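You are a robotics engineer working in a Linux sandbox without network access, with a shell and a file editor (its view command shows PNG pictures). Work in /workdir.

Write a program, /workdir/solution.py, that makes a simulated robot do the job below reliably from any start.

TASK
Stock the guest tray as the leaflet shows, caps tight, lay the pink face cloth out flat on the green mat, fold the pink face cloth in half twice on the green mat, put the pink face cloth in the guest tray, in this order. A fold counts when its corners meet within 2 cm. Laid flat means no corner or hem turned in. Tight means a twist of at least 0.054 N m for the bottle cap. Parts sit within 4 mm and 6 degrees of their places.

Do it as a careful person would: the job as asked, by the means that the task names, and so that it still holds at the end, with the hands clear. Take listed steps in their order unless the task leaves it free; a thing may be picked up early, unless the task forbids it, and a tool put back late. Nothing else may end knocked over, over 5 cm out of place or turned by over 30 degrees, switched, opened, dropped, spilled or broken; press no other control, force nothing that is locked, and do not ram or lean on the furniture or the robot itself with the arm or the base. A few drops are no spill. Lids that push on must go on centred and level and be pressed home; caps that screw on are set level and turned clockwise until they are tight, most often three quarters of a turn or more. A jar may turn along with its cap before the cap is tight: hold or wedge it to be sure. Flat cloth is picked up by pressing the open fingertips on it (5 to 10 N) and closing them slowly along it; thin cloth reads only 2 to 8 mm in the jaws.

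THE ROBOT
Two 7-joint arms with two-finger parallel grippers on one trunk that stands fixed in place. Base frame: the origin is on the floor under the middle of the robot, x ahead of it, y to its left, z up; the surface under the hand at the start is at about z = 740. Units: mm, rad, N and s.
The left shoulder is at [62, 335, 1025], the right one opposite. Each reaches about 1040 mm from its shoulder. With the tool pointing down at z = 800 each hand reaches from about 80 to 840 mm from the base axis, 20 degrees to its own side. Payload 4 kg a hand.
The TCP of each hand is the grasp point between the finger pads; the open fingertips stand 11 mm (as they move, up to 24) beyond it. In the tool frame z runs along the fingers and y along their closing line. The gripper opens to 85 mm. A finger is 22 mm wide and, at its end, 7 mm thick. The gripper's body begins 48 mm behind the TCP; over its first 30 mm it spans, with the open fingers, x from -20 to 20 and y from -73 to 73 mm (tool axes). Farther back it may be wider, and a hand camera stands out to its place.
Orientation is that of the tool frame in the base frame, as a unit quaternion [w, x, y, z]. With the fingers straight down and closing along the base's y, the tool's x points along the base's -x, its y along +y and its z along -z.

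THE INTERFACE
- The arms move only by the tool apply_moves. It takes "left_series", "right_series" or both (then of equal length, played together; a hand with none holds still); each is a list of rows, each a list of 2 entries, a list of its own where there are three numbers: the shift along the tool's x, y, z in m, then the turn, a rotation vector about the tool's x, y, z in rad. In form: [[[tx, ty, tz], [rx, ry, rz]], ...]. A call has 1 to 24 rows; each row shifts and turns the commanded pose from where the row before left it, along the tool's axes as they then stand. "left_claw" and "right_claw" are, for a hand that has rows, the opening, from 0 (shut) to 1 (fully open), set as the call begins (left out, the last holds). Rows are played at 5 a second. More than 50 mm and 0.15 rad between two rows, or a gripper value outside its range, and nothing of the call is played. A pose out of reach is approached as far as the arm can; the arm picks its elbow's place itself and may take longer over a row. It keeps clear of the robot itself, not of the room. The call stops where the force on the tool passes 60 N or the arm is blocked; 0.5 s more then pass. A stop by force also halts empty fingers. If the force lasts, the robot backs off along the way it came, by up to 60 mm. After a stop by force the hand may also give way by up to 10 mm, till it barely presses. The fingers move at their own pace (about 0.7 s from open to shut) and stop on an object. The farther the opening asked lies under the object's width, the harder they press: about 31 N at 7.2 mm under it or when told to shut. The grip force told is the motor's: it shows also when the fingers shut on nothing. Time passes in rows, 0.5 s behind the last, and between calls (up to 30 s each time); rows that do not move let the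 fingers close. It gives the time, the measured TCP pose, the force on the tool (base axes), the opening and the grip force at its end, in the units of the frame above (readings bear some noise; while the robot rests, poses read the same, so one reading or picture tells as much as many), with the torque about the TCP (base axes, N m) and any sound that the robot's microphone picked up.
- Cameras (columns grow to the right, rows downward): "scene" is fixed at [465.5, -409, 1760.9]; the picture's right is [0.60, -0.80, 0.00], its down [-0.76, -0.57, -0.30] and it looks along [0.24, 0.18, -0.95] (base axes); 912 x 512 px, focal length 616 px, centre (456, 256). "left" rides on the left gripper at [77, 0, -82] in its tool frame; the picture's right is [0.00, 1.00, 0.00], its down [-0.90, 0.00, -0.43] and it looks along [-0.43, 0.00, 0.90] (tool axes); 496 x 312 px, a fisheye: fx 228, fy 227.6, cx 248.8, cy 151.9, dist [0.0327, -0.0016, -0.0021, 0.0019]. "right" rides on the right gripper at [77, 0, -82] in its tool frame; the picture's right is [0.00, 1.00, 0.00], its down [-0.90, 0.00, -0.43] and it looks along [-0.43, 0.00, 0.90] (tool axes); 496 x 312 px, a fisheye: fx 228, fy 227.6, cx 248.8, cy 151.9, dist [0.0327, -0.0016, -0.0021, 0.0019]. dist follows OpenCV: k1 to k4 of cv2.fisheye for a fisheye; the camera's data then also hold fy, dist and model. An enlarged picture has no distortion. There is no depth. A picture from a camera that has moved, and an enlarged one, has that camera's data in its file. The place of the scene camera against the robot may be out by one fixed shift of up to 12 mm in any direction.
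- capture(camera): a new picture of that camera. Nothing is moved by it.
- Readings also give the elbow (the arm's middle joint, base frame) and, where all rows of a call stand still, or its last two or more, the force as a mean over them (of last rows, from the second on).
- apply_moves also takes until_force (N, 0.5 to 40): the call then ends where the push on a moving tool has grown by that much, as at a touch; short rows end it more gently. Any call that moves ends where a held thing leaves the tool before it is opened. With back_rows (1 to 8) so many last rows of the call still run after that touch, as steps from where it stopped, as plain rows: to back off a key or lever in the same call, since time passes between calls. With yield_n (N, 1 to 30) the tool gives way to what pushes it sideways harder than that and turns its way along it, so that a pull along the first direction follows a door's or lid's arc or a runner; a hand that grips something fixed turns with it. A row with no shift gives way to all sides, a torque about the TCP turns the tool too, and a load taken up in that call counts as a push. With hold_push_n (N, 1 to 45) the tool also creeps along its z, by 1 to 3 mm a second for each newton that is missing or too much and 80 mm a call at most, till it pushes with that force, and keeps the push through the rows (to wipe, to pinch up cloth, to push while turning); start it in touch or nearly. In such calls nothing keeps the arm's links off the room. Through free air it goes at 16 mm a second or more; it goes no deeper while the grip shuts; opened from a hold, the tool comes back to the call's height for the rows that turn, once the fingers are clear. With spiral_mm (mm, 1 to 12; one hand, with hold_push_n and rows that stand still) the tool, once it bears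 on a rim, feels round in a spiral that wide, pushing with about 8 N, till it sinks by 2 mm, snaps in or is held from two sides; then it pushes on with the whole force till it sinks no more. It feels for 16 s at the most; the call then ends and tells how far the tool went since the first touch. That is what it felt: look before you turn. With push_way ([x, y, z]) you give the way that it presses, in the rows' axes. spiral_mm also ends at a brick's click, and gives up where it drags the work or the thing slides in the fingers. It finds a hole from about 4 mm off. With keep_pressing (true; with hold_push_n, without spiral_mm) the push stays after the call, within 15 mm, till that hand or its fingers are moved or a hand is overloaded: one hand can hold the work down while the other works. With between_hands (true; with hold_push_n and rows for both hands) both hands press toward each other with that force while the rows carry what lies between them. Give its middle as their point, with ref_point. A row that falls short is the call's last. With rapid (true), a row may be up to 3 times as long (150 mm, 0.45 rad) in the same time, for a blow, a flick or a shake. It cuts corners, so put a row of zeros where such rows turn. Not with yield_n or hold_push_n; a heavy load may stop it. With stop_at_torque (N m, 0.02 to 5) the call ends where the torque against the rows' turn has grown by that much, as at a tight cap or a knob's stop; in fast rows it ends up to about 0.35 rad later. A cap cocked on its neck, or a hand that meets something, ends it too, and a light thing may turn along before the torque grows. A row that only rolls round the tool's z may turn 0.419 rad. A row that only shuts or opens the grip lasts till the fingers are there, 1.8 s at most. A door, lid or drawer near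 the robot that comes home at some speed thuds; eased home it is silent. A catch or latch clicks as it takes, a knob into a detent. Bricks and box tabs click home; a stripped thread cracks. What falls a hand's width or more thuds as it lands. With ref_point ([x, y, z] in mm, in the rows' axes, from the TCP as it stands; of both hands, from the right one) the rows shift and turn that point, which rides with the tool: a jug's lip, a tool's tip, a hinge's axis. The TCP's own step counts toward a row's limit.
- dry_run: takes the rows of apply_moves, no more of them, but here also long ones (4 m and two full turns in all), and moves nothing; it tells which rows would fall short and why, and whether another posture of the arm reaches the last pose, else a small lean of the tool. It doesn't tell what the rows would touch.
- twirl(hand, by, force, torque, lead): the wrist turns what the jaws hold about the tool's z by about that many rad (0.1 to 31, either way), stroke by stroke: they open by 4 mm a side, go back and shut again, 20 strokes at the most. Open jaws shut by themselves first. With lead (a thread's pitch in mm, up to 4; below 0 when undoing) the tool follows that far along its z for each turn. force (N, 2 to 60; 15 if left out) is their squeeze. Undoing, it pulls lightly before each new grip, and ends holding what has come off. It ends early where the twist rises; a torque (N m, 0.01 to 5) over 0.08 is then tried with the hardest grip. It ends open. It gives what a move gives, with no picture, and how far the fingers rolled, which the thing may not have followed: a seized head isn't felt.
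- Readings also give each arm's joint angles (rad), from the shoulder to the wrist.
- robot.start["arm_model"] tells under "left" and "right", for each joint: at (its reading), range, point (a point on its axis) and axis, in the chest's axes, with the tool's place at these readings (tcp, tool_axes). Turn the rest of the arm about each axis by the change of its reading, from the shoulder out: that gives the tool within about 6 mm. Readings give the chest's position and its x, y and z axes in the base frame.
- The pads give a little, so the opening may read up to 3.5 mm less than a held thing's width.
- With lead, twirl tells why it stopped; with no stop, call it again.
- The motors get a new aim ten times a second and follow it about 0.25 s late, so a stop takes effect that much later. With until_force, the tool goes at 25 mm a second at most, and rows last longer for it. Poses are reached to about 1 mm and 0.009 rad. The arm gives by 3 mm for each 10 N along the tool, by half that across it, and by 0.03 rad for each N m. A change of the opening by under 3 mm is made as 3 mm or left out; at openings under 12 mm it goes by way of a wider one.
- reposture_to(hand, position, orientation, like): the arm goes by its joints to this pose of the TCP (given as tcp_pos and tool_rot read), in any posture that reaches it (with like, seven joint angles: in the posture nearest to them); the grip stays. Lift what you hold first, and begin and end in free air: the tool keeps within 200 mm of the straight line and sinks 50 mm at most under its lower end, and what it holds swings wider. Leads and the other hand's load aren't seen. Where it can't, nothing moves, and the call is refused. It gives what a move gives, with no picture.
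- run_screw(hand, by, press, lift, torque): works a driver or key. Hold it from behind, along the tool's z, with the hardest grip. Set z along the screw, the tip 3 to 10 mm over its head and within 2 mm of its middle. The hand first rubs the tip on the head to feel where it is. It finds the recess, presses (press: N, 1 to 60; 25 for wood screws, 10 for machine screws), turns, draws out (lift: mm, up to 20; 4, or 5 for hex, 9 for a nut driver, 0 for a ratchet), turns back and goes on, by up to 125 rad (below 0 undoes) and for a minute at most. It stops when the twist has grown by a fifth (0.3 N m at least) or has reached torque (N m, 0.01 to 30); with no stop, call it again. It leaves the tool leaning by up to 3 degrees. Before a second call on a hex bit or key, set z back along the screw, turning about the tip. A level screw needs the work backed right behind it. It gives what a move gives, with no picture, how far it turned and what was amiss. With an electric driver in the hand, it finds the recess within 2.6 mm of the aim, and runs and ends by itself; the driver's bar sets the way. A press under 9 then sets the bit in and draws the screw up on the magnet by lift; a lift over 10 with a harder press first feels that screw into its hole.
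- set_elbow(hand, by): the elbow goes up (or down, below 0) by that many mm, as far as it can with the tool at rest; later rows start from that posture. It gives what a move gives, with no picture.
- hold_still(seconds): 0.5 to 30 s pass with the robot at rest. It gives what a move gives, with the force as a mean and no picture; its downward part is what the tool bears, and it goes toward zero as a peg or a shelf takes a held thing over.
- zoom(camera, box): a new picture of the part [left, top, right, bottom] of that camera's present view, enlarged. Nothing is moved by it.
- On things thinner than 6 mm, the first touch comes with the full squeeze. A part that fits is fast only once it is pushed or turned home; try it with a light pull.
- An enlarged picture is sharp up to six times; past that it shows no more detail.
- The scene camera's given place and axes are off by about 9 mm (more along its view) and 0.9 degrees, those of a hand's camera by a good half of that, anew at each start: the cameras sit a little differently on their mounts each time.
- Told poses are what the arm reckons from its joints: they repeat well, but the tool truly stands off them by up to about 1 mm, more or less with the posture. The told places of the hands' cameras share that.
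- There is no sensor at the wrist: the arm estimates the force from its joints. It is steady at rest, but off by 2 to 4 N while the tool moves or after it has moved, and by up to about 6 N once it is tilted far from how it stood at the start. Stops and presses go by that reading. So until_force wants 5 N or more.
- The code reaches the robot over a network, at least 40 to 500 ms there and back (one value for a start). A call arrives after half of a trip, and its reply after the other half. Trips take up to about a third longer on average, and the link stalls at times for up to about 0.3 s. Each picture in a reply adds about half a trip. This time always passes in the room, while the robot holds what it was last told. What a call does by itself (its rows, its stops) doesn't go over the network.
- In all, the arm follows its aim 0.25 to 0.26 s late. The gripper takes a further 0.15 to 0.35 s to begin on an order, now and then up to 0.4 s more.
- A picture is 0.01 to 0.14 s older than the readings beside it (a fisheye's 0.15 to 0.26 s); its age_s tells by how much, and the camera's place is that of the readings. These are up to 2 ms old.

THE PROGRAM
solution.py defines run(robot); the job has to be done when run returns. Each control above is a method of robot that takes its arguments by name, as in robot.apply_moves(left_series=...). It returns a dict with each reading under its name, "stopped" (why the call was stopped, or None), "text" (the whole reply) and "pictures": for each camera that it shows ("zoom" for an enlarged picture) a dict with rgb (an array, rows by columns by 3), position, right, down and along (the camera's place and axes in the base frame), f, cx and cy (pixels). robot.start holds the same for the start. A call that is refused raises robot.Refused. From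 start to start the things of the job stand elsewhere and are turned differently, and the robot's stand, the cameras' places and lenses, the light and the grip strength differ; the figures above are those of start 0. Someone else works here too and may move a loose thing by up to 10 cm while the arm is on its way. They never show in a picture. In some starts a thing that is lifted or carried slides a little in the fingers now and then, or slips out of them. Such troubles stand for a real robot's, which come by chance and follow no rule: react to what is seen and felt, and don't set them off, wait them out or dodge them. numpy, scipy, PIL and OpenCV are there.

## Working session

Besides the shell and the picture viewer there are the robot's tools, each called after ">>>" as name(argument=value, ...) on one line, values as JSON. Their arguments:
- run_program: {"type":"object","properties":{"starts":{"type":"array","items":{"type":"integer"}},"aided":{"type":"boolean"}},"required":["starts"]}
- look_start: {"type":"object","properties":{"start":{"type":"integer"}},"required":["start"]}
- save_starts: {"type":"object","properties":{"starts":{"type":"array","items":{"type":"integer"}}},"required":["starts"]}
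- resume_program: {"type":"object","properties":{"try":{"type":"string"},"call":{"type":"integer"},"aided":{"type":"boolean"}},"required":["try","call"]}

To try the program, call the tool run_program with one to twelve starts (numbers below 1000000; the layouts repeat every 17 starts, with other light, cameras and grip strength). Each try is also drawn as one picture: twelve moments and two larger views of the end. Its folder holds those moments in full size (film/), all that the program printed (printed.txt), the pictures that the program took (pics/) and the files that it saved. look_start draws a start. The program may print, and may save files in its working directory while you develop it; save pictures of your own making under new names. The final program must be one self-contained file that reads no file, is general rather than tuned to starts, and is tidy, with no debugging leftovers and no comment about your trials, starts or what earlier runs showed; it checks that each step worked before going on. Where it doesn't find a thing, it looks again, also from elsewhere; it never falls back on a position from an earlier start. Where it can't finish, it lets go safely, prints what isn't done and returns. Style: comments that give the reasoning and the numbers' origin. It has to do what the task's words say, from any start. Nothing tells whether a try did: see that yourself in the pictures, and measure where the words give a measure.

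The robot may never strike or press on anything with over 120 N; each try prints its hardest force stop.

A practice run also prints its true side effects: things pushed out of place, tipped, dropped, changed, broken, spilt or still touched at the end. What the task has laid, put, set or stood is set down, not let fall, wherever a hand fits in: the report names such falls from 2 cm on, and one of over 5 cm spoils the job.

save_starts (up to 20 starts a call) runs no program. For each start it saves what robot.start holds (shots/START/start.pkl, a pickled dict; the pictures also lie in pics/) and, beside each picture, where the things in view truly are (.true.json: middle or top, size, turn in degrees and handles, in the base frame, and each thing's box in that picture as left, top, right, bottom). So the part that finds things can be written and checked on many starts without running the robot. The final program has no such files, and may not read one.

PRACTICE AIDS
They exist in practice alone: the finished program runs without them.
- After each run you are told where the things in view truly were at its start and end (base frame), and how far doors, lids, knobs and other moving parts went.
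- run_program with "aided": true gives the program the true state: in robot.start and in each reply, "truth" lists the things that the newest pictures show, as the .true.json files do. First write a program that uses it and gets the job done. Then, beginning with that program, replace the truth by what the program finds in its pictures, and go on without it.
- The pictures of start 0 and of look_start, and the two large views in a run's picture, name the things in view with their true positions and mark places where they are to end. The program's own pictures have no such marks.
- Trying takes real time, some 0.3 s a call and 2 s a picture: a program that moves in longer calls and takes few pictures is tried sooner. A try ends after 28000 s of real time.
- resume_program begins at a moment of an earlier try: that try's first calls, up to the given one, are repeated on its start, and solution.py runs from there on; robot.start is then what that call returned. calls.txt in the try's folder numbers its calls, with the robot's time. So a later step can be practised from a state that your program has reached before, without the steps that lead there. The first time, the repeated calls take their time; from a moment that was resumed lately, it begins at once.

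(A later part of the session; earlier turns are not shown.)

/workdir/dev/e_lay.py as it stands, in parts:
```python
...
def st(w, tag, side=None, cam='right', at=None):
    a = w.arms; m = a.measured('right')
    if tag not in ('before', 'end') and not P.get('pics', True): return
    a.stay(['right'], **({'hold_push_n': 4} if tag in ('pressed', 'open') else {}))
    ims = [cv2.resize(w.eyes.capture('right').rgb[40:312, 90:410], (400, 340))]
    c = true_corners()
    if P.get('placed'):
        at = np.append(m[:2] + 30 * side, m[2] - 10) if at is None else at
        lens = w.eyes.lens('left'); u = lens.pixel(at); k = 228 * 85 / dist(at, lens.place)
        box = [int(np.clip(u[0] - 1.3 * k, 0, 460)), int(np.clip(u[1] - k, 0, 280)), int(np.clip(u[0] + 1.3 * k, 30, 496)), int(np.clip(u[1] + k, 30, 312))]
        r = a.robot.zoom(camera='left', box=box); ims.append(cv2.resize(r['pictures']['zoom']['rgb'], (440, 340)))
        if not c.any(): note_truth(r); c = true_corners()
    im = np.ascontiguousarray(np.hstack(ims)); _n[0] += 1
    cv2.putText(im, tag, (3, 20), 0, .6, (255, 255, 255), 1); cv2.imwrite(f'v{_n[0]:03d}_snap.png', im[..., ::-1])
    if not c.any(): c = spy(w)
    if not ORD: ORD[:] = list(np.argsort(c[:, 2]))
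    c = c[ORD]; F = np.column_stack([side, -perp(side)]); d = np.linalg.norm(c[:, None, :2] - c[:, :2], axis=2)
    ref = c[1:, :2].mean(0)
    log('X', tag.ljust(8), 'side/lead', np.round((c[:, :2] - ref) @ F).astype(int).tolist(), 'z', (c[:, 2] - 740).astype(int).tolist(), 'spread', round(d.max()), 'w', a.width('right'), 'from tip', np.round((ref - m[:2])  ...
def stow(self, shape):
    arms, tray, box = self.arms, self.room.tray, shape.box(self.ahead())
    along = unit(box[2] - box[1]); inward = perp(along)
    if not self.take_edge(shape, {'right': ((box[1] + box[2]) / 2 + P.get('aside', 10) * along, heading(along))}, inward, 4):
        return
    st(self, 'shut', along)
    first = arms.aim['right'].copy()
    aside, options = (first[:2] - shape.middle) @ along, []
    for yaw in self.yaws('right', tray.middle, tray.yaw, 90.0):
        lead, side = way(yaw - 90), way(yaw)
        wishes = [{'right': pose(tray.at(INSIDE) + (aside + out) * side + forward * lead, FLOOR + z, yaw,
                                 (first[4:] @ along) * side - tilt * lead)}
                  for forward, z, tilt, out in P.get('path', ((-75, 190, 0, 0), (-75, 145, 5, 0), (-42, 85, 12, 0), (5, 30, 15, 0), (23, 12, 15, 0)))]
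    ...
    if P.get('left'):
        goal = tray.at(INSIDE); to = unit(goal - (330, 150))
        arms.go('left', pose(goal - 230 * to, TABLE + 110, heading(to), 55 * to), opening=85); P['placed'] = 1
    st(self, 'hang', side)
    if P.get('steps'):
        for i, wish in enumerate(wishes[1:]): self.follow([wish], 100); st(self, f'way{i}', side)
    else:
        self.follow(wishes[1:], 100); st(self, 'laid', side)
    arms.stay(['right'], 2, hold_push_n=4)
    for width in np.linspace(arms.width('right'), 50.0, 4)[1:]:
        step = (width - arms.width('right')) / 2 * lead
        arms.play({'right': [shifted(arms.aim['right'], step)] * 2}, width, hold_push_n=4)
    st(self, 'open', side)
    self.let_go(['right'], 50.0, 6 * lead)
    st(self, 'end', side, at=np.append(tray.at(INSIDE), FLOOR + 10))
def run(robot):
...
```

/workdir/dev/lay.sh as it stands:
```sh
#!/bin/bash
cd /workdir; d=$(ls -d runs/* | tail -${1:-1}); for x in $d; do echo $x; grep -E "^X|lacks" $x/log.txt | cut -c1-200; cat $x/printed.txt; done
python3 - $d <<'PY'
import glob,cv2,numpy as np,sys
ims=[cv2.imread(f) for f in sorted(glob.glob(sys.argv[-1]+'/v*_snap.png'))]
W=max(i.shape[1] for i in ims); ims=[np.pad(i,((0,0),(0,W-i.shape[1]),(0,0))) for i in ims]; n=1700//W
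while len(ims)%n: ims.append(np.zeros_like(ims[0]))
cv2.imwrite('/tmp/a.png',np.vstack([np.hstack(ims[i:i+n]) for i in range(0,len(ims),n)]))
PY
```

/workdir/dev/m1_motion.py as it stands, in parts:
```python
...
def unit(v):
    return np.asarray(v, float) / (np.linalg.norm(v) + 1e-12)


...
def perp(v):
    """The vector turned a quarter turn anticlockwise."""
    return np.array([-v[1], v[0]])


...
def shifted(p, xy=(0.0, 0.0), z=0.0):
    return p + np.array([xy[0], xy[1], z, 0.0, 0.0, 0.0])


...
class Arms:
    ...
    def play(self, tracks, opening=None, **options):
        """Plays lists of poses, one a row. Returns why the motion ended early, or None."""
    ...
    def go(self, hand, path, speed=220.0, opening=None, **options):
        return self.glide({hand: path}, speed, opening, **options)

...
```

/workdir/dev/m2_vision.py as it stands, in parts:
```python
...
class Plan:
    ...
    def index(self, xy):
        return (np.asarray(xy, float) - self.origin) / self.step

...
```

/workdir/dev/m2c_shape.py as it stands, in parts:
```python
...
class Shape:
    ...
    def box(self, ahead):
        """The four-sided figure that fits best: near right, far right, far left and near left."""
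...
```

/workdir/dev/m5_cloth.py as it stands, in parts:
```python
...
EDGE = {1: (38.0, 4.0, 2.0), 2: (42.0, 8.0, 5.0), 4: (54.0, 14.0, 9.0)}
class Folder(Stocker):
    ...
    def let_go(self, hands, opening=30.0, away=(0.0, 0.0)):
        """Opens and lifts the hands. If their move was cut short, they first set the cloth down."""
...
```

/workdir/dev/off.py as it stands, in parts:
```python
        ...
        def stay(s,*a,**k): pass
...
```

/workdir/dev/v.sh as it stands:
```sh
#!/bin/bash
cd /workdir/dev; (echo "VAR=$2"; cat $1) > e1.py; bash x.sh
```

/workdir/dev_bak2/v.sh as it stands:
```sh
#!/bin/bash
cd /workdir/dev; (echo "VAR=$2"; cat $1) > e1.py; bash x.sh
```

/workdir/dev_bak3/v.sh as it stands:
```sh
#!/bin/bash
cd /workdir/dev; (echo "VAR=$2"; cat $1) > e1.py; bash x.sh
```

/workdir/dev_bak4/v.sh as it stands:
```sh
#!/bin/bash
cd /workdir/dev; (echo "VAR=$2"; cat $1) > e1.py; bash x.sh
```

View /tmp/a.png

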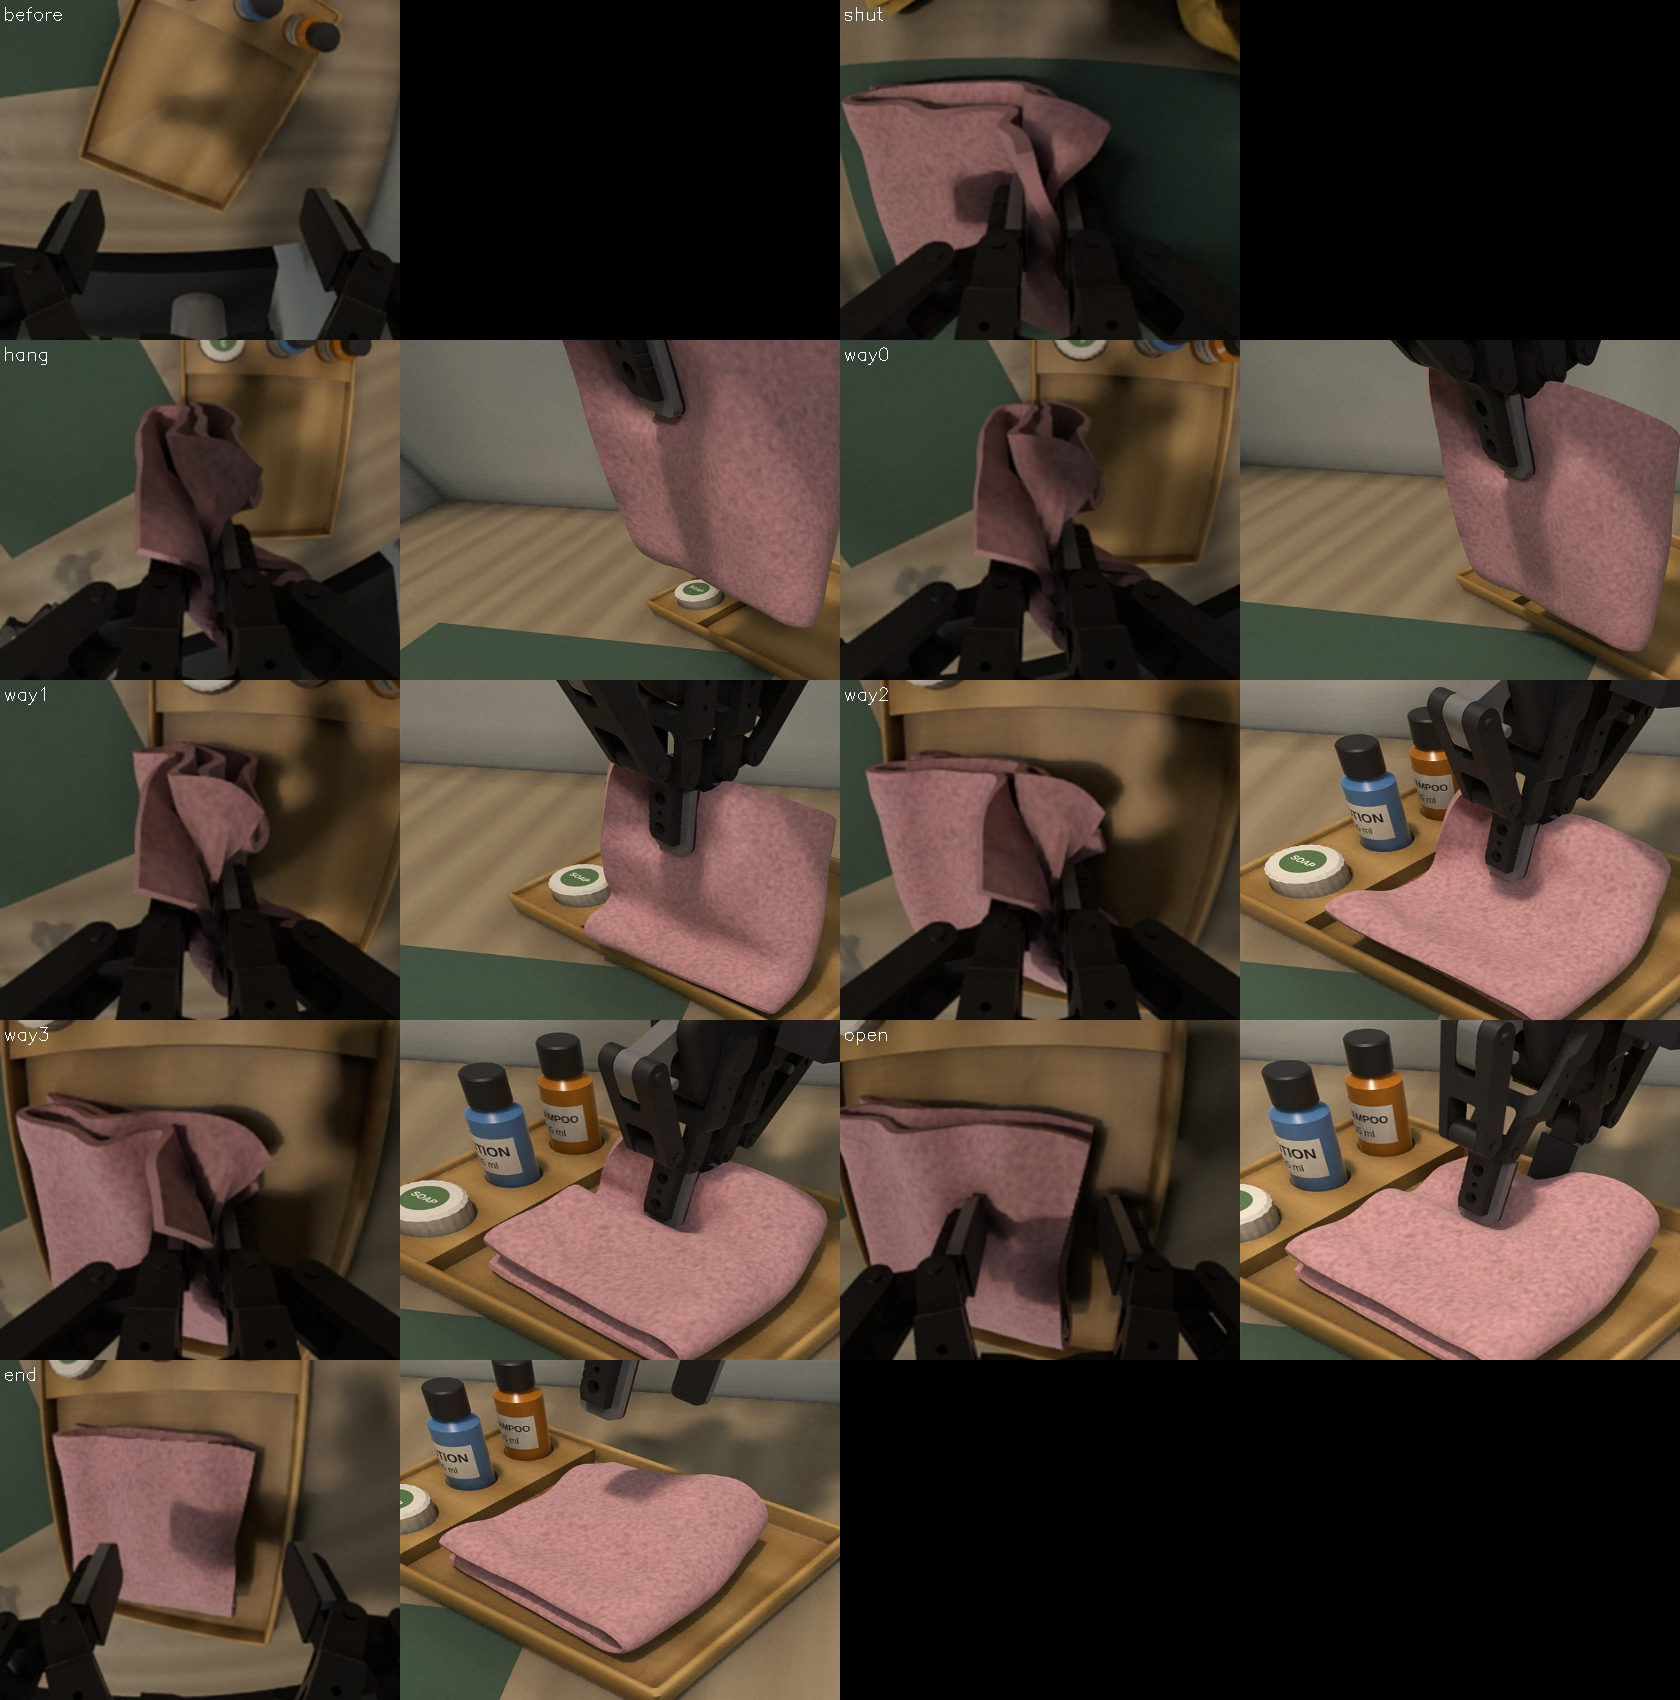

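```bash
cd /workdir && python3 - <<'E'
s=open('dev/e_lay.py').read()
old=s[s.index("    arms.stay(['right'], 2, hold_push_n=4)\n    for width"):s.index("    st(self, 'end'")]
new='''    press = P.get('press', 4); opt = {'hold_push_n': press} if press else {}; wide = P.get('wide', 50.0)
    if press: arms.stay(['right'], 2, **opt)
    for i, width in enumerate(np.linspace(arms.width('right'), wide, 4)[1:]):
        step = (width - arms.width('right')) * P.get('share', 0.5) * lead - P.get('drag', 0) / 3 * side
        arms.play({'right': [shifted(arms.aim['right'], step / 2), shifted(arms.aim['right'], step)] if P.get('drag') else [shifted(arms.aim['right'], step)] * 2}, width, **opt)
        if P.get('fine'): st(self, 'open' if press else 'o', side)
    if not P.get('fine'): st(self, 'open' if press else 'o', side)
    if P.get('post'):
        arms.go('right', shifted(arms.aim['right'], -P['post'][0] * side + P['post'][1] * lead), 40, hold_push_n=P.get('postn', 4))
        st(self, 'pressed', side)
    self.let_go(['right'], wide, P.get('away', 6) * lead)
'''
s=s.replace(old,new)
s=s.replace("    along = unit(box[2] - box[1]); inward = perp(along)\n","    along = unit(box[2] - box[1]); inward = perp(along)\n    EDGE[4] = P.get('edge', EDGE[4])\n")
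s=s.replace("    if tag not in ('before', 'end') and not P.get('pics', True): return","    if tag in P.get('skip', ('hang',)): return")
open('dev/e_lay.py','w').write(s)
E
bash dev/v.sh e_lay.py "dict(left=1,fine=1,post=(20,0))"
```

```text
built
```

>>> resume_program(try="061_start1714", call=482, aided=true)

```text
start 1714: the program ran to its end; ended at 851 s after 48 calls; force stops 0; side effects: none; picture: runs/063_start1714/film.png
truly, at the start (base frame, mm): guest tray middle [450.0, -359.0, 750.0], turned 151.0 degrees; little shampoo bottle middle [355.0, -359.0, 780.0], turned 151.0 degrees; little lotion bottle middle [441.0, -407.0, 780.0], turned 151.0 degrees; round soap middle [402.0, -285.0, 757.0], turned 151.0 degrees; bottle cap middle [425.0, -345.0, 753.0], turned 151.0 degrees; bottle cap middle [491.0, -325.0, 753.0], turned 151.0 degrees; pink face cloth middle [819.0, -380.0, 762.0], its own corners [[859.0, -324.0, 743.0], [769.0, -363.0, 743.0], [776.0, -517.0, 743.0], [925.0, -342.0, 744.0]], 33% lying open; green mat top [640.0, -115.0, 740.0], turned -90.0 degrees; guest tray inside top [420.0, -343.0, 745.0], turned 151.0 degrees; yellow t-shirt middle [624.0, 154.0, 763.0], its own corners (two of the hem, then the upper outer ends) [[535.0, 135.0, 742.0], [605.0, 76.0, 755.0], [679.0, 67.0, 751.0], [589.0, 256.0, 741.0]], the middle of its top edge [731.0, 122.0, 754.0], 24% lying open; guest tray leaflet middle [931.0, -40.0, 873.0], turned -84.0 degrees
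truly, at the end (base frame, mm): guest tray middle [454.0, -355.0, 750.0], turned 152.0 degrees; little shampoo bottle middle [507.0, -451.0, 780.0], turned 152.0 degrees; little lotion bottle middle [532.0, -405.0, 780.0], turned 152.0 degrees; round soap middle [560.0, -352.0, 757.0], turned 151.0 degrees; bottle cap middle [532.0, -405.0, 814.0], turned -29.0 degrees; bottle cap middle [507.0, -451.0, 814.0], turned -29.0 degrees; pink face cloth middle [422.0, -336.0, 760.0], its own corners [[437.0, -423.0, 748.0], [439.0, -425.0, 758.0], [427.0, -420.0, 773.0], [449.0, -408.0, 748.0]], 25% lying open; green mat top [640.0, -115.0, 740.0], turned -90.0 degrees; guest tray inside top [425.0, -339.0, 745.0], turned 152.0 degrees; yellow t-shirt middle [624.0, 154.0, 763.0], its own corners (two of the hem, then the upper outer ends) [[535.0, 135.0, 742.0], [605.0, 76.0, 755.0], [679.0, 67.0, 751.0], [589.0, 256.0, 741.0]], the middle of its top edge [731.0, 122.0, 754.0], 24% lying open
```

```bash
cd /workdir && bash dev/lay.sh
```

```text
runs/063_start1714
X var {'left': 1, 'fine': 1, 'post': (20, 0)}
X before   side/lead [[-6, 1], [1, 2], [3, 0], [-3, -2]] z [3, 10, 18, 26] spread 9 w 84.80 from tip [389, 200] 180 [-0.0, 0.0]
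X shut     side/lead [[-6, 3], [-2, 5], [4, 9], [-1, -14]] z [3, 23, 31, 58] spread 24 w 12.40 from tip [35, 15] 9 [6.0, -16.0]
X stow [(4, 90), (57, -180), (42, 0)] lead -118.00 first [89.8, -15.5, 5.8]
X laid     side/lead [[3, 14], [3, 7], [7, 12], [-9, -18]] z [8, 31, 37, 72] spread 35 w 10.10 from tip [27, 14] 21 [6.0, -15.0]
X open     side/lead [[-1, 5], [-3, 4], [5, 9], [-2, -13]] z [8, 30, 43, 71] spread 24 w 23.10 from tip [32, 15] 21 [6.0, -15.0]
X open     side/lead [[-3, -12], [-5, 1], [4, 3], [0, -3]] z [8, 24, 33, 51] spread 16 w 37.20 from tip [35, 25] 20 [6.0, -15.0]
X open     side/lead [[-4, -13], [-6, 0], [5, 1], [0, -2]] z [8, 21, 28, 43] spread 17 w 50.40 from tip [35, 21] 18 [6.0, -15.0]
X pressed  side/lead [[7, -18], [3, 0], [4, 1], [-7, -1]] z [8, 12, 22, 36] spread 22 w 50.40 from tip [43, 23] 14 [6.0, -15.0]
X end      side/lead [[6, -20], [3, -1], [5, 0], [-8, 1]] z [8, 8, 18, 33] spread 25 w 70.30 from tip [44, 21] 74 [6.0, -15.0]
```

View /tmp/a.png

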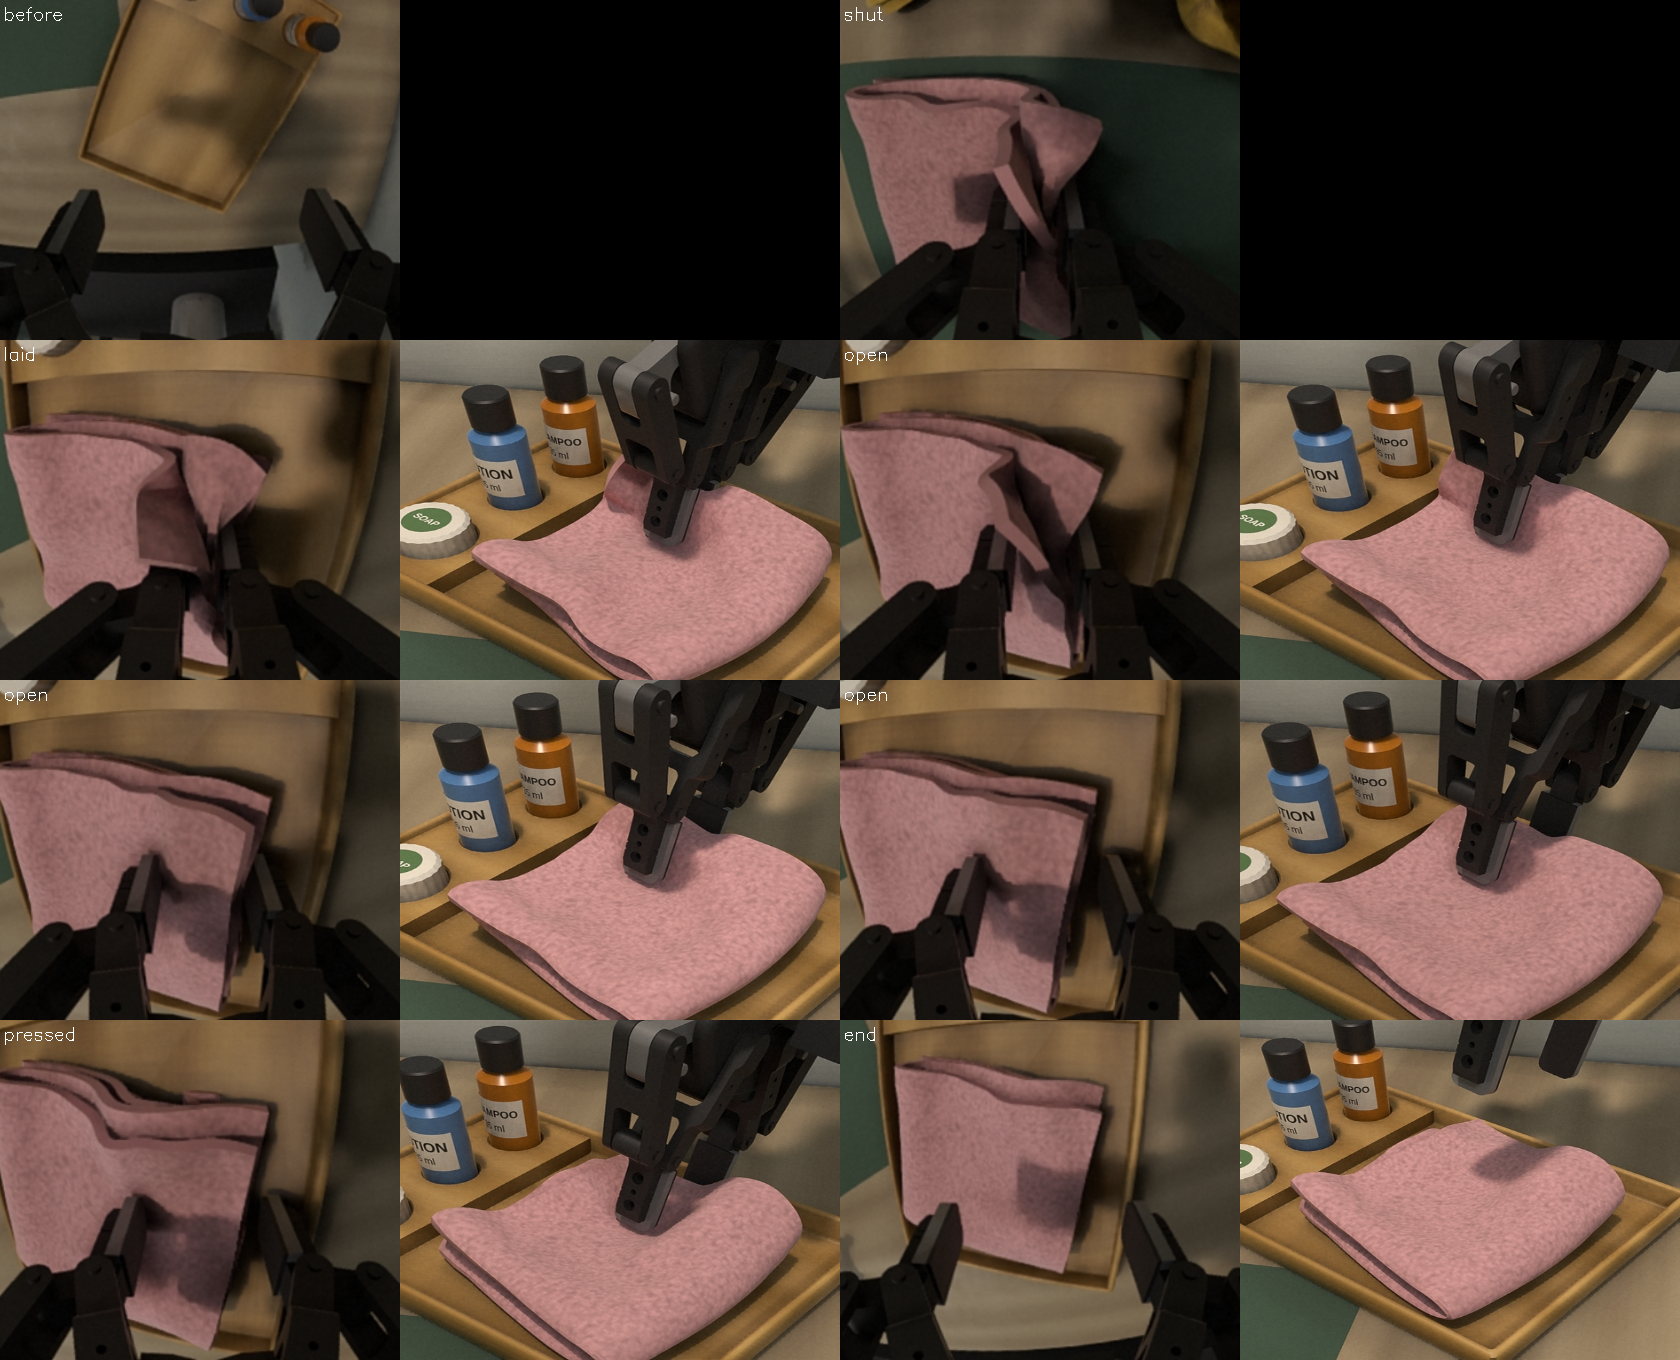

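```bash
cd /workdir && bash dev/v.sh e_lay.py "dict(left=1,press=0,path=((-75, 190, 0, 0), (-75, 145, 5, 0), (-42, 85, 12, 0), (0, 45, 22, 0), (18, 32, 25, 0)))"
```

```text
built
```

>>> resume_program(try="061_start1714", call=482, aided=true)

```text
start 1714: the program ran to its end; ended at 843 s after 38 calls; force stops 0; side effects: none; picture: runs/064_start1714/film.png
truly, at the start (base frame, mm): guest tray middle [450.0, -359.0, 750.0], turned 151.0 degrees; little shampoo bottle middle [355.0, -359.0, 780.0], turned 151.0 degrees; little lotion bottle middle [441.0, -407.0, 780.0], turned 151.0 degrees; round soap middle [402.0, -285.0, 757.0], turned 151.0 degrees; bottle cap middle [425.0, -345.0, 753.0], turned 151.0 degrees; bottle cap middle [491.0, -325.0, 753.0], turned 151.0 degrees; pink face cloth middle [819.0, -380.0, 762.0], its own corners [[859.0, -324.0, 743.0], [769.0, -363.0, 743.0], [776.0, -517.0, 743.0], [925.0, -342.0, 744.0]], 33% lying open; green mat top [640.0, -115.0, 740.0], turned -90.0 degrees; guest tray inside top [420.0, -343.0, 745.0], turned 151.0 degrees; yellow t-shirt middle [624.0, 154.0, 763.0], its own corners (two of the hem, then the upper outer ends) [[535.0, 135.0, 742.0], [605.0, 76.0, 755.0], [679.0, 67.0, 751.0], [589.0, 256.0, 741.0]], the middle of its top edge [731.0, 122.0, 754.0], 24% lying open; guest tray leaflet middle [931.0, -40.0, 873.0], turned -84.0 degrees
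truly, at the end (base frame, mm): guest tray middle [454.0, -355.0, 750.0], turned 152.0 degrees; little shampoo bottle middle [507.0, -451.0, 780.0], turned 152.0 degrees; little lotion bottle middle [532.0, -405.0, 780.0], turned 152.0 degrees; round soap middle [560.0, -352.0, 757.0], turned 151.0 degrees; bottle cap middle [532.0, -405.0, 814.0], turned -29.0 degrees; bottle cap middle [507.0, -451.0, 814.0], turned -29.0 degrees; pink face cloth middle [428.0, -336.0, 760.0], its own corners [[447.0, -425.0, 754.0], [454.0, -427.0, 761.0], [448.0, -424.0, 769.0], [448.0, -418.0, 748.0]], 25% lying open; green mat top [640.0, -115.0, 740.0], turned -90.0 degrees; guest tray inside top [425.0, -339.0, 745.0], turned 152.0 degrees; yellow t-shirt middle [624.0, 154.0, 763.0], its own corners (two of the hem, then the upper outer ends) [[535.0, 135.0, 742.0], [605.0, 76.0, 755.0], [679.0, 67.0, 751.0], [589.0, 256.0, 741.0]], the middle of its top edge [731.0, 122.0, 754.0], 24% lying open
```

```bash
cd /workdir && bash dev/lay.sh
```

```text
runs/064_start1714
X var {'left': 1, 'press': 0, 'path': ((-75, 190, 0, 0), (-75, 145, 5, 0), (-42, 85, 12, 0), (0, 45, 22, 0), (18, 32, 25, 0))}
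X before   side/lead [[-6, 1], [1, 2], [3, 0], [-3, -2]] z [3, 10, 18, 26] spread 9 w 84.80 from tip [389, 200] 180 [-0.0, 0.0]
X shut     side/lead [[-2, 1], [-9, 7], [5, 9], [5, -17]] z [3, 12, 29, 56] spread 28 w 12.80 from tip [32, 18] 9 [6.0, -15.0]
X stow [(4, 90), (65, -180), (66, 0)] lead -118.00 first [89.5, -14.7, 6.0]
X laid     side/lead [[-8, 8], [-11, -1], [0, 12], [11, -11]] z [8, 27, 42, 80] spread 27 w 10.50 from tip [30, 19] 36 [6.0, -25.0]
X o        side/lead [[-6, -4], [-3, 2], [5, -1], [-2, -1]] z [8, 14, 25, 34] spread 11 w 50.40 from tip [42, 24] 37 [6.0, -25.0]
X end      side/lead [[-5, -6], [-3, 1], [5, -1], [-2, 0]] z [8, 14, 21, 29] spread 11 w 70.30 from tip [41, 20] 97 [6.0, -25.0]
```

View /tmp/a.png

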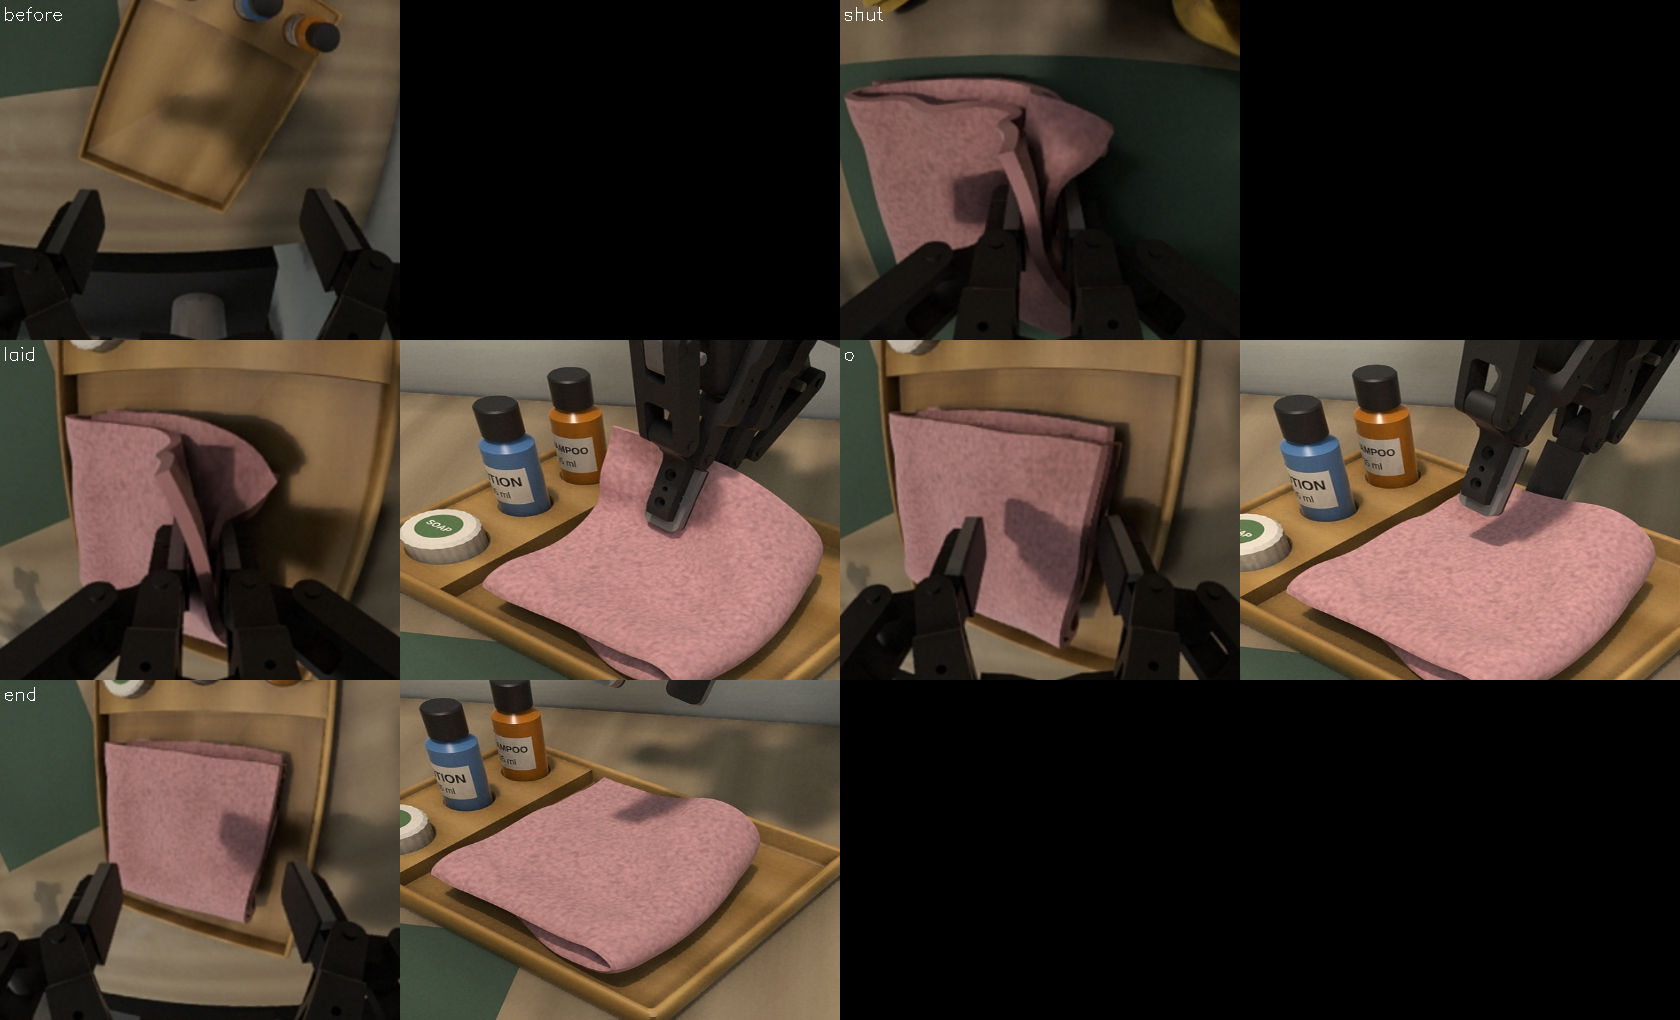

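```bash
cd /workdir && bash dev/v.sh e_lay.py "dict(press=0,skip=('hang','o'),path=((-75, 190, 0, 0), (-75, 145, 5, 0), (-42, 85, 12, 0), (0, 45, 22, 0), (18, 32, 25, 0)))"
```

```text
built
```

>>> resume_program(try="061_start1714", call=482, aided=true)

```text
start 1714: the program ran to its end; ended at 838 s after 31 calls; force stops 0; side effects: none; picture: runs/065_start1714/film.png
truly, at the start (base frame, mm): guest tray middle [450.0, -359.0, 750.0], turned 151.0 degrees; little shampoo bottle middle [355.0, -359.0, 780.0], turned 151.0 degrees; little lotion bottle middle [441.0, -407.0, 780.0], turned 151.0 degrees; round soap middle [402.0, -285.0, 757.0], turned 151.0 degrees; bottle cap middle [425.0, -345.0, 753.0], turned 151.0 degrees; bottle cap middle [491.0, -325.0, 753.0], turned 151.0 degrees; pink face cloth middle [819.0, -380.0, 762.0], its own corners [[859.0, -324.0, 743.0], [769.0, -363.0, 743.0], [776.0, -517.0, 743.0], [925.0, -342.0, 744.0]], 33% lying open; green mat top [640.0, -115.0, 740.0], turned -90.0 degrees; guest tray inside top [420.0, -343.0, 745.0], turned 151.0 degrees; yellow t-shirt middle [624.0, 154.0, 763.0], its own corners (two of the hem, then the upper outer ends) [[535.0, 135.0, 742.0], [605.0, 76.0, 755.0], [679.0, 67.0, 751.0], [589.0, 256.0, 741.0]], the middle of its top edge [731.0, 122.0, 754.0], 24% lying open; guest tray leaflet middle [931.0, -40.0, 873.0], turned -84.0 degrees
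truly, at the end (base frame, mm): guest tray middle [454.0, -355.0, 750.0], turned 152.0 degrees; little shampoo bottle middle [507.0, -451.0, 780.0], turned 152.0 degrees; little lotion bottle middle [532.0, -405.0, 780.0], turned 152.0 degrees; round soap middle [560.0, -352.0, 757.0], turned 151.0 degrees; bottle cap middle [532.0, -405.0, 814.0], turned -29.0 degrees; bottle cap middle [507.0, -451.0, 814.0], turned -29.0 degrees; pink face cloth middle [427.0, -338.0, 760.0], its own corners [[447.0, -426.0, 754.0], [455.0, -428.0, 761.0], [450.0, -426.0, 769.0], [446.0, -420.0, 748.0]], 25% lying open; green mat top [640.0, -115.0, 740.0], turned -90.0 degrees; guest tray inside top [425.0, -339.0, 745.0], turned 152.0 degrees; folded blue t-shirt middle [611.0, 394.0, 770.0], turned -89.0 degrees; folded blue t-shirt middle [607.0, 387.0, 750.0], turned -91.0 degrees; yellow t-shirt middle [624.0, 154.0, 763.0], its own corners (two of the hem, then the upper outer ends) [[535.0, 135.0, 742.0], [605.0, 76.0, 755.0], [679.0, 67.0, 751.0], [589.0, 256.0, 741.0]], the middle of its top edge [731.0, 122.0, 754.0], 24% lying open
```

>>> resume_program(try="061_start1714", call=482, aided=true)

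```text
start 1714: the program ran to its end; ended at 838 s after 31 calls; force stops 0; side effects: none; picture: runs/066_start1714/film.png
truly, at the start (base frame, mm): guest tray middle [450.0, -359.0, 750.0], turned 151.0 degrees; little shampoo bottle middle [355.0, -359.0, 780.0], turned 151.0 degrees; little lotion bottle middle [441.0, -407.0, 780.0], turned 151.0 degrees; round soap middle [402.0, -285.0, 757.0], turned 151.0 degrees; bottle cap middle [425.0, -345.0, 753.0], turned 151.0 degrees; bottle cap middle [491.0, -325.0, 753.0], turned 151.0 degrees; pink face cloth middle [819.0, -380.0, 762.0], its own corners [[859.0, -324.0, 743.0], [769.0, -363.0, 743.0], [776.0, -517.0, 743.0], [925.0, -342.0, 744.0]], 33% lying open; green mat top [640.0, -115.0, 740.0], turned -90.0 degrees; guest tray inside top [420.0, -343.0, 745.0], turned 151.0 degrees; yellow t-shirt middle [624.0, 154.0, 763.0], its own corners (two of the hem, then the upper outer ends) [[535.0, 135.0, 742.0], [605.0, 76.0, 755.0], [679.0, 67.0, 751.0], [589.0, 256.0, 741.0]], the middle of its top edge [731.0, 122.0, 754.0], 24% lying open; guest tray leaflet middle [931.0, -40.0, 873.0], turned -84.0 degrees
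truly, at the end (base frame, mm): guest tray middle [454.0, -355.0, 750.0], turned 152.0 degrees; little shampoo bottle middle [507.0, -451.0, 780.0], turned 152.0 degrees; little lotion bottle middle [532.0, -405.0, 780.0], turned 152.0 degrees; round soap middle [560.0, -352.0, 757.0], turned 151.0 degrees; bottle cap middle [532.0, -405.0, 814.0], turned -29.0 degrees; bottle cap middle [507.0, -451.0, 814.0], turned -29.0 degrees; pink face cloth middle [424.0, -337.0, 760.0], its own corners [[443.0, -426.0, 753.0], [449.0, -429.0, 760.0], [444.0, -426.0, 769.0], [445.0, -417.0, 748.0]], 25% lying open; green mat top [640.0, -115.0, 740.0], turned -90.0 degrees; guest tray inside top [425.0, -339.0, 745.0], turned 152.0 degrees; folded blue t-shirt middle [611.0, 394.0, 770.0], turned -89.0 degrees; folded blue t-shirt middle [607.0, 387.0, 750.0], turned -91.0 degrees; yellow t-shirt middle [624.0, 154.0, 763.0], its own corners (two of the hem, then the upper outer ends) [[535.0, 135.0, 742.0], [605.0, 76.0, 755.0], [679.0, 67.0, 751.0], [589.0, 256.0, 741.0]], the middle of its top edge [731.0, 122.0, 754.0], 24% lying open
```

>>> resume_program(try="061_start1714", call=482, aided=true)

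```text
start 1714: the program ran to its end; ended at 839 s after 31 calls; force stops 0; side effects: none; picture: runs/067_start1714/film.png
truly, at the start (base frame, mm): guest tray middle [450.0, -359.0, 750.0], turned 151.0 degrees; little shampoo bottle middle [355.0, -359.0, 780.0], turned 151.0 degrees; little lotion bottle middle [441.0, -407.0, 780.0], turned 151.0 degrees; round soap middle [402.0, -285.0, 757.0], turned 151.0 degrees; bottle cap middle [425.0, -345.0, 753.0], turned 151.0 degrees; bottle cap middle [491.0, -325.0, 753.0], turned 151.0 degrees; pink face cloth middle [819.0, -380.0, 762.0], its own corners [[859.0, -324.0, 743.0], [769.0, -363.0, 743.0], [776.0, -517.0, 743.0], [925.0, -342.0, 744.0]], 33% lying open; green mat top [640.0, -115.0, 740.0], turned -90.0 degrees; guest tray inside top [420.0, -343.0, 745.0], turned 151.0 degrees; yellow t-shirt middle [624.0, 154.0, 763.0], its own corners (two of the hem, then the upper outer ends) [[535.0, 135.0, 742.0], [605.0, 76.0, 755.0], [679.0, 67.0, 751.0], [589.0, 256.0, 741.0]], the middle of its top edge [731.0, 122.0, 754.0], 24% lying open; guest tray leaflet middle [931.0, -40.0, 873.0], turned -84.0 degrees
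truly, at the end (base frame, mm): guest tray middle [454.0, -355.0, 750.0], turned 152.0 degrees; little shampoo bottle middle [507.0, -451.0, 780.0], turned 152.0 degrees; little lotion bottle middle [532.0, -405.0, 780.0], turned 152.0 degrees; round soap middle [560.0, -352.0, 757.0], turned 151.0 degrees; bottle cap middle [532.0, -405.0, 814.0], turned -29.0 degrees; bottle cap middle [507.0, -451.0, 814.0], turned -29.0 degrees; pink face cloth middle [427.0, -337.0, 763.0], its own corners [[447.0, -420.0, 751.0], [452.0, -424.0, 759.0], [447.0, -424.0, 774.0], [445.0, -410.0, 748.0]], 25% lying open; green mat top [640.0, -115.0, 740.0], turned -90.0 degrees; guest tray inside top [425.0, -339.0, 745.0], turned 152.0 degrees; folded blue t-shirt middle [611.0, 394.0, 770.0], turned -89.0 degrees; folded blue t-shirt middle [607.0, 387.0, 750.0], turned -91.0 degrees; yellow t-shirt middle [624.0, 154.0, 763.0], its own corners (two of the hem, then the upper outer ends) [[535.0, 135.0, 742.0], [605.0, 76.0, 755.0], [679.0, 67.0, 751.0], [589.0, 256.0, 741.0]], the middle of its top edge [731.0, 122.0, 754.0], 24% lying open
```

```bash
cd /workdir && bash dev/lay.sh 3; stat -c '%y %n' runs/06[567]*/log.txt
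```

```text
runs/065_start1714
X var {'press': 0, 'skip': ('hang', 'o'), 'path': ((-75, 190, 0, 0), (-75, 145, 5, 0), (-42, 85, 12, 0), (0, 45, 22, 0), (18, 32, 25, 0))}
X before   side/lead [[-6, 1], [1, 2], [3, 0], [-3, -2]] z [3, 10, 18, 26] spread 9 w 84.80 from tip [389, 200] 180 [-0.0, 0.0]
X shut     side/lead [[-2, 1], [-9, 7], [5, 9], [5, -17]] z [3, 12, 29, 56] spread 28 w 12.80 from tip [32, 18] 9 [6.0, -15.0]
X stow [(4, 90), (65, -180), (66, 0)] lead -118.00 first [89.5, -14.7, 6.0]
X laid     side/lead [[-10, 10], [-11, -1], [0, 12], [11, -11]] z [9, 27, 42, 81] spread 29 w 10.50 from tip [30, 18] 36 [6.0, -25.0]
X end      side/lead [[-7, -4], [-4, 1], [4, -1], [-1, 0]] z [8, 14, 21, 29] spread 12 w 70.30 from tip [43, 20] 96 [6.0, -25.0]
runs/066_start1714
X var {'press': 0, 'skip': ('hang', 'o'), 'path': ((-75, 190, 0, 0), (-75, 145, 5, 0), (-42, 85, 12, 0), (0, 45, 22, 0), (18, 32, 25, 0))}
X before   side/lead [[-6, 1], [1, 2], [3, 0], [-3, -2]] z [3, 10, 18, 26] spread 9 w 84.80 from tip [389, 200] 180 [-0.0, 0.0]
X shut     side/lead [[-2, 1], [-9, 7], [5, 9], [5, -17]] z [3, 12, 29, 56] spread 28 w 12.80 from tip [32, 18] 9 [6.0, -15.0]
X stow [(4, 90), (65, -180), (66, 0)] lead -118.00 first [89.5, -14.7, 6.0]
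X laid     side/lead [[-10, 11], [-11, 0], [0, 12], [10, -12]] z [9, 27, 42, 81] spread 31 w 10.50 from tip [30, 18] 36 [6.0, -25.0]
X end      side/lead [[-5, -9], [-3, 0], [4, 0], [-2, 0]] z [8, 13, 20, 29] spread 13 w 70.30 from tip [40, 23] 97 [6.0, -25.0]
runs/067_start1714
X var {'press': 0, 'skip': ('hang', 'o'), 'path': ((-75, 190, 0, 0), (-75, 145, 5, 0), (-42, 85, 12, 0), (0, 45, 22, 0), (18, 32, 25, 0))}
X before   side/lead [[-6, 1], [1, 2], [3, 0], [-3, -2]] z [3, 10, 18, 26] spread 9 w 84.80 from tip [389, 200] 180 [-0.0, 0.0]
X shut     side/lead [[-4, 3], [-6, 9], [6, 6], [-1, -14]] z [3, 20, 30, 56] spread 24 w 12.40 from tip [37, 14] 9 [6.0, -15.0]
X stow [(4, 90), (63, -180), (67, 0)] lead -118.00 first [89.8, -15.1, 5.9]
X laid     side/lead [[-9, 10], [-7, 2], [-1, 10], [8, -13]] z [14, 36, 46, 81] spread 29 w 10.50 from tip [33, 20] 38 [6.0, -25.0]
X end      side/lead [[-9, -9], [-3, -2], [4, 0], [-1, 2]] z [8, 11, 19, 34] spread 16 w 70.30 from tip [39, 17] 98 [6.0, -25.0]
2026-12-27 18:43:02.995992106 +0000 runs/065_start1714/log.txt
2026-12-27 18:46:10.283983695 +0000 runs/066_start1714/log.txt
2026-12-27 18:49:48.563973892 +0000 runs/067_start1714/log.txt
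```

```bash
cd /workdir && grep -H -E "^X [23] " runs/0[45]*/log.txt | sed 's/runs\///; s/\/log.txt//' | tail -60; python3 dev/cp.py 2>&1 | tail -3; cat dev/cp.py
```

```text
046_start241:X 2 [[9, -2], [14, -2], [1, -2]] z [3, 9, 14, 26] spread 14
046_start241:X 3 [[18, 6], [27, 8], [15, 10]] z [12, 21, 28, 34] spread 28
046_start242:X 2 [[3, -2], [18, 1], [3, 2]] z [3, 8, 13, 25] spread 18
046_start242:X 3 [[87, 24], [105, 32], [99, 39]] z [8, 8, 8, 19] spread 110
046_start242:X 2 [[5, 1], [10, 6], [-5, 5]] z [3, 9, 20, 28] spread 15
046_start242:X 3 [[5, 4], [26, 8], [9, 22]] z [8, 11, 12, 22] spread 27
046_start242:X 2 [[3, 3], [13, 5], [-2, 4]] z [3, 9, 14, 23] spread 15
046_start243:X 2 [[2, -3], [19, -6], [2, 1]] z [4, 10, 15, 24] spread 20
046_start243:X 3 [[2, 7], [15, 10], [2, 10]] z [8, 17, 21, 29] spread 18
046_start244:X 2 [[7, -3], [11, -2], [1, -2]] z [4, 9, 14, 26] spread 11
046_start244:X 3 [[4, 9], [5, 17], [-6, 19]] z [9, 23, 31, 39] spread 20
054_start272:X 2 [[9, -1], [3, -1], [-2, -5]] z [3, 9, 15, 26] spread 12
054_start272:X 3 [[10, 1], [2, 9], [-2, 7]] z [12, 17, 20, 39] spread 13
054_start283:X 2 [[8, 1], [6, -4], [1, -11]] z [4, 10, 15, 25] spread 14
054_start283:X 3 [[17, 0], [14, -1], [17, -3]] z [8, 9, 16, 30] spread 17
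    run=sys.argv[1]; last=int(sys.argv[2]) if len(sys.argv)>2 else 12; size=int(sys.argv[3]) if len(sys.argv)>3 else 380
        ~~~~~~~~^^^
IndexError: list index out of range
# montage of the cloth pictures (those with much pink) of a run
import sys,glob,cv2,numpy as np,json
run=sys.argv[1]; last=int(sys.argv[2]) if len(sys.argv)>2 else 12; size=int(sys.argv[3]) if len(sys.argv)>3 else 380
ims=[]
for f in sorted(glob.glob(f'runs/{run}/pics/*.png')):
    im=cv2.imread(f); l=np.log(im.astype(float)+4); rosy=l[...,2]-l[...,1]+0.6*(l[...,0]-l[...,1])
    if ((rosy>.18)&(l[...,0]-l[...,1]>-.3)&(im.mean(2)>50)).mean()>0.07:
        k=size/max(im.shape[:2]); im=cv2.resize(im,None,fx=k,fy=k); c=np.zeros((size,size,3),np.uint8); c[:im.shape[0],:im.shape[1]]=im
        cv2.putText(c,f.split('/')[-1][:-4],(3,14),0,.5,(0,255,255),1); ims.append(c)
ims=ims[:last] if last>0 else ims[last:]
n=min(len(ims),1900//size)
while len(ims)%n: ims.append(np.zeros_like(ims[0]))
cv2.imwrite(sys.argv[4] if len(sys.argv)>4 else '/tmp/a.png',np.vstack([np.hstack(ims[i:i+n]) for i in range(0,len(ims),n)]))
```

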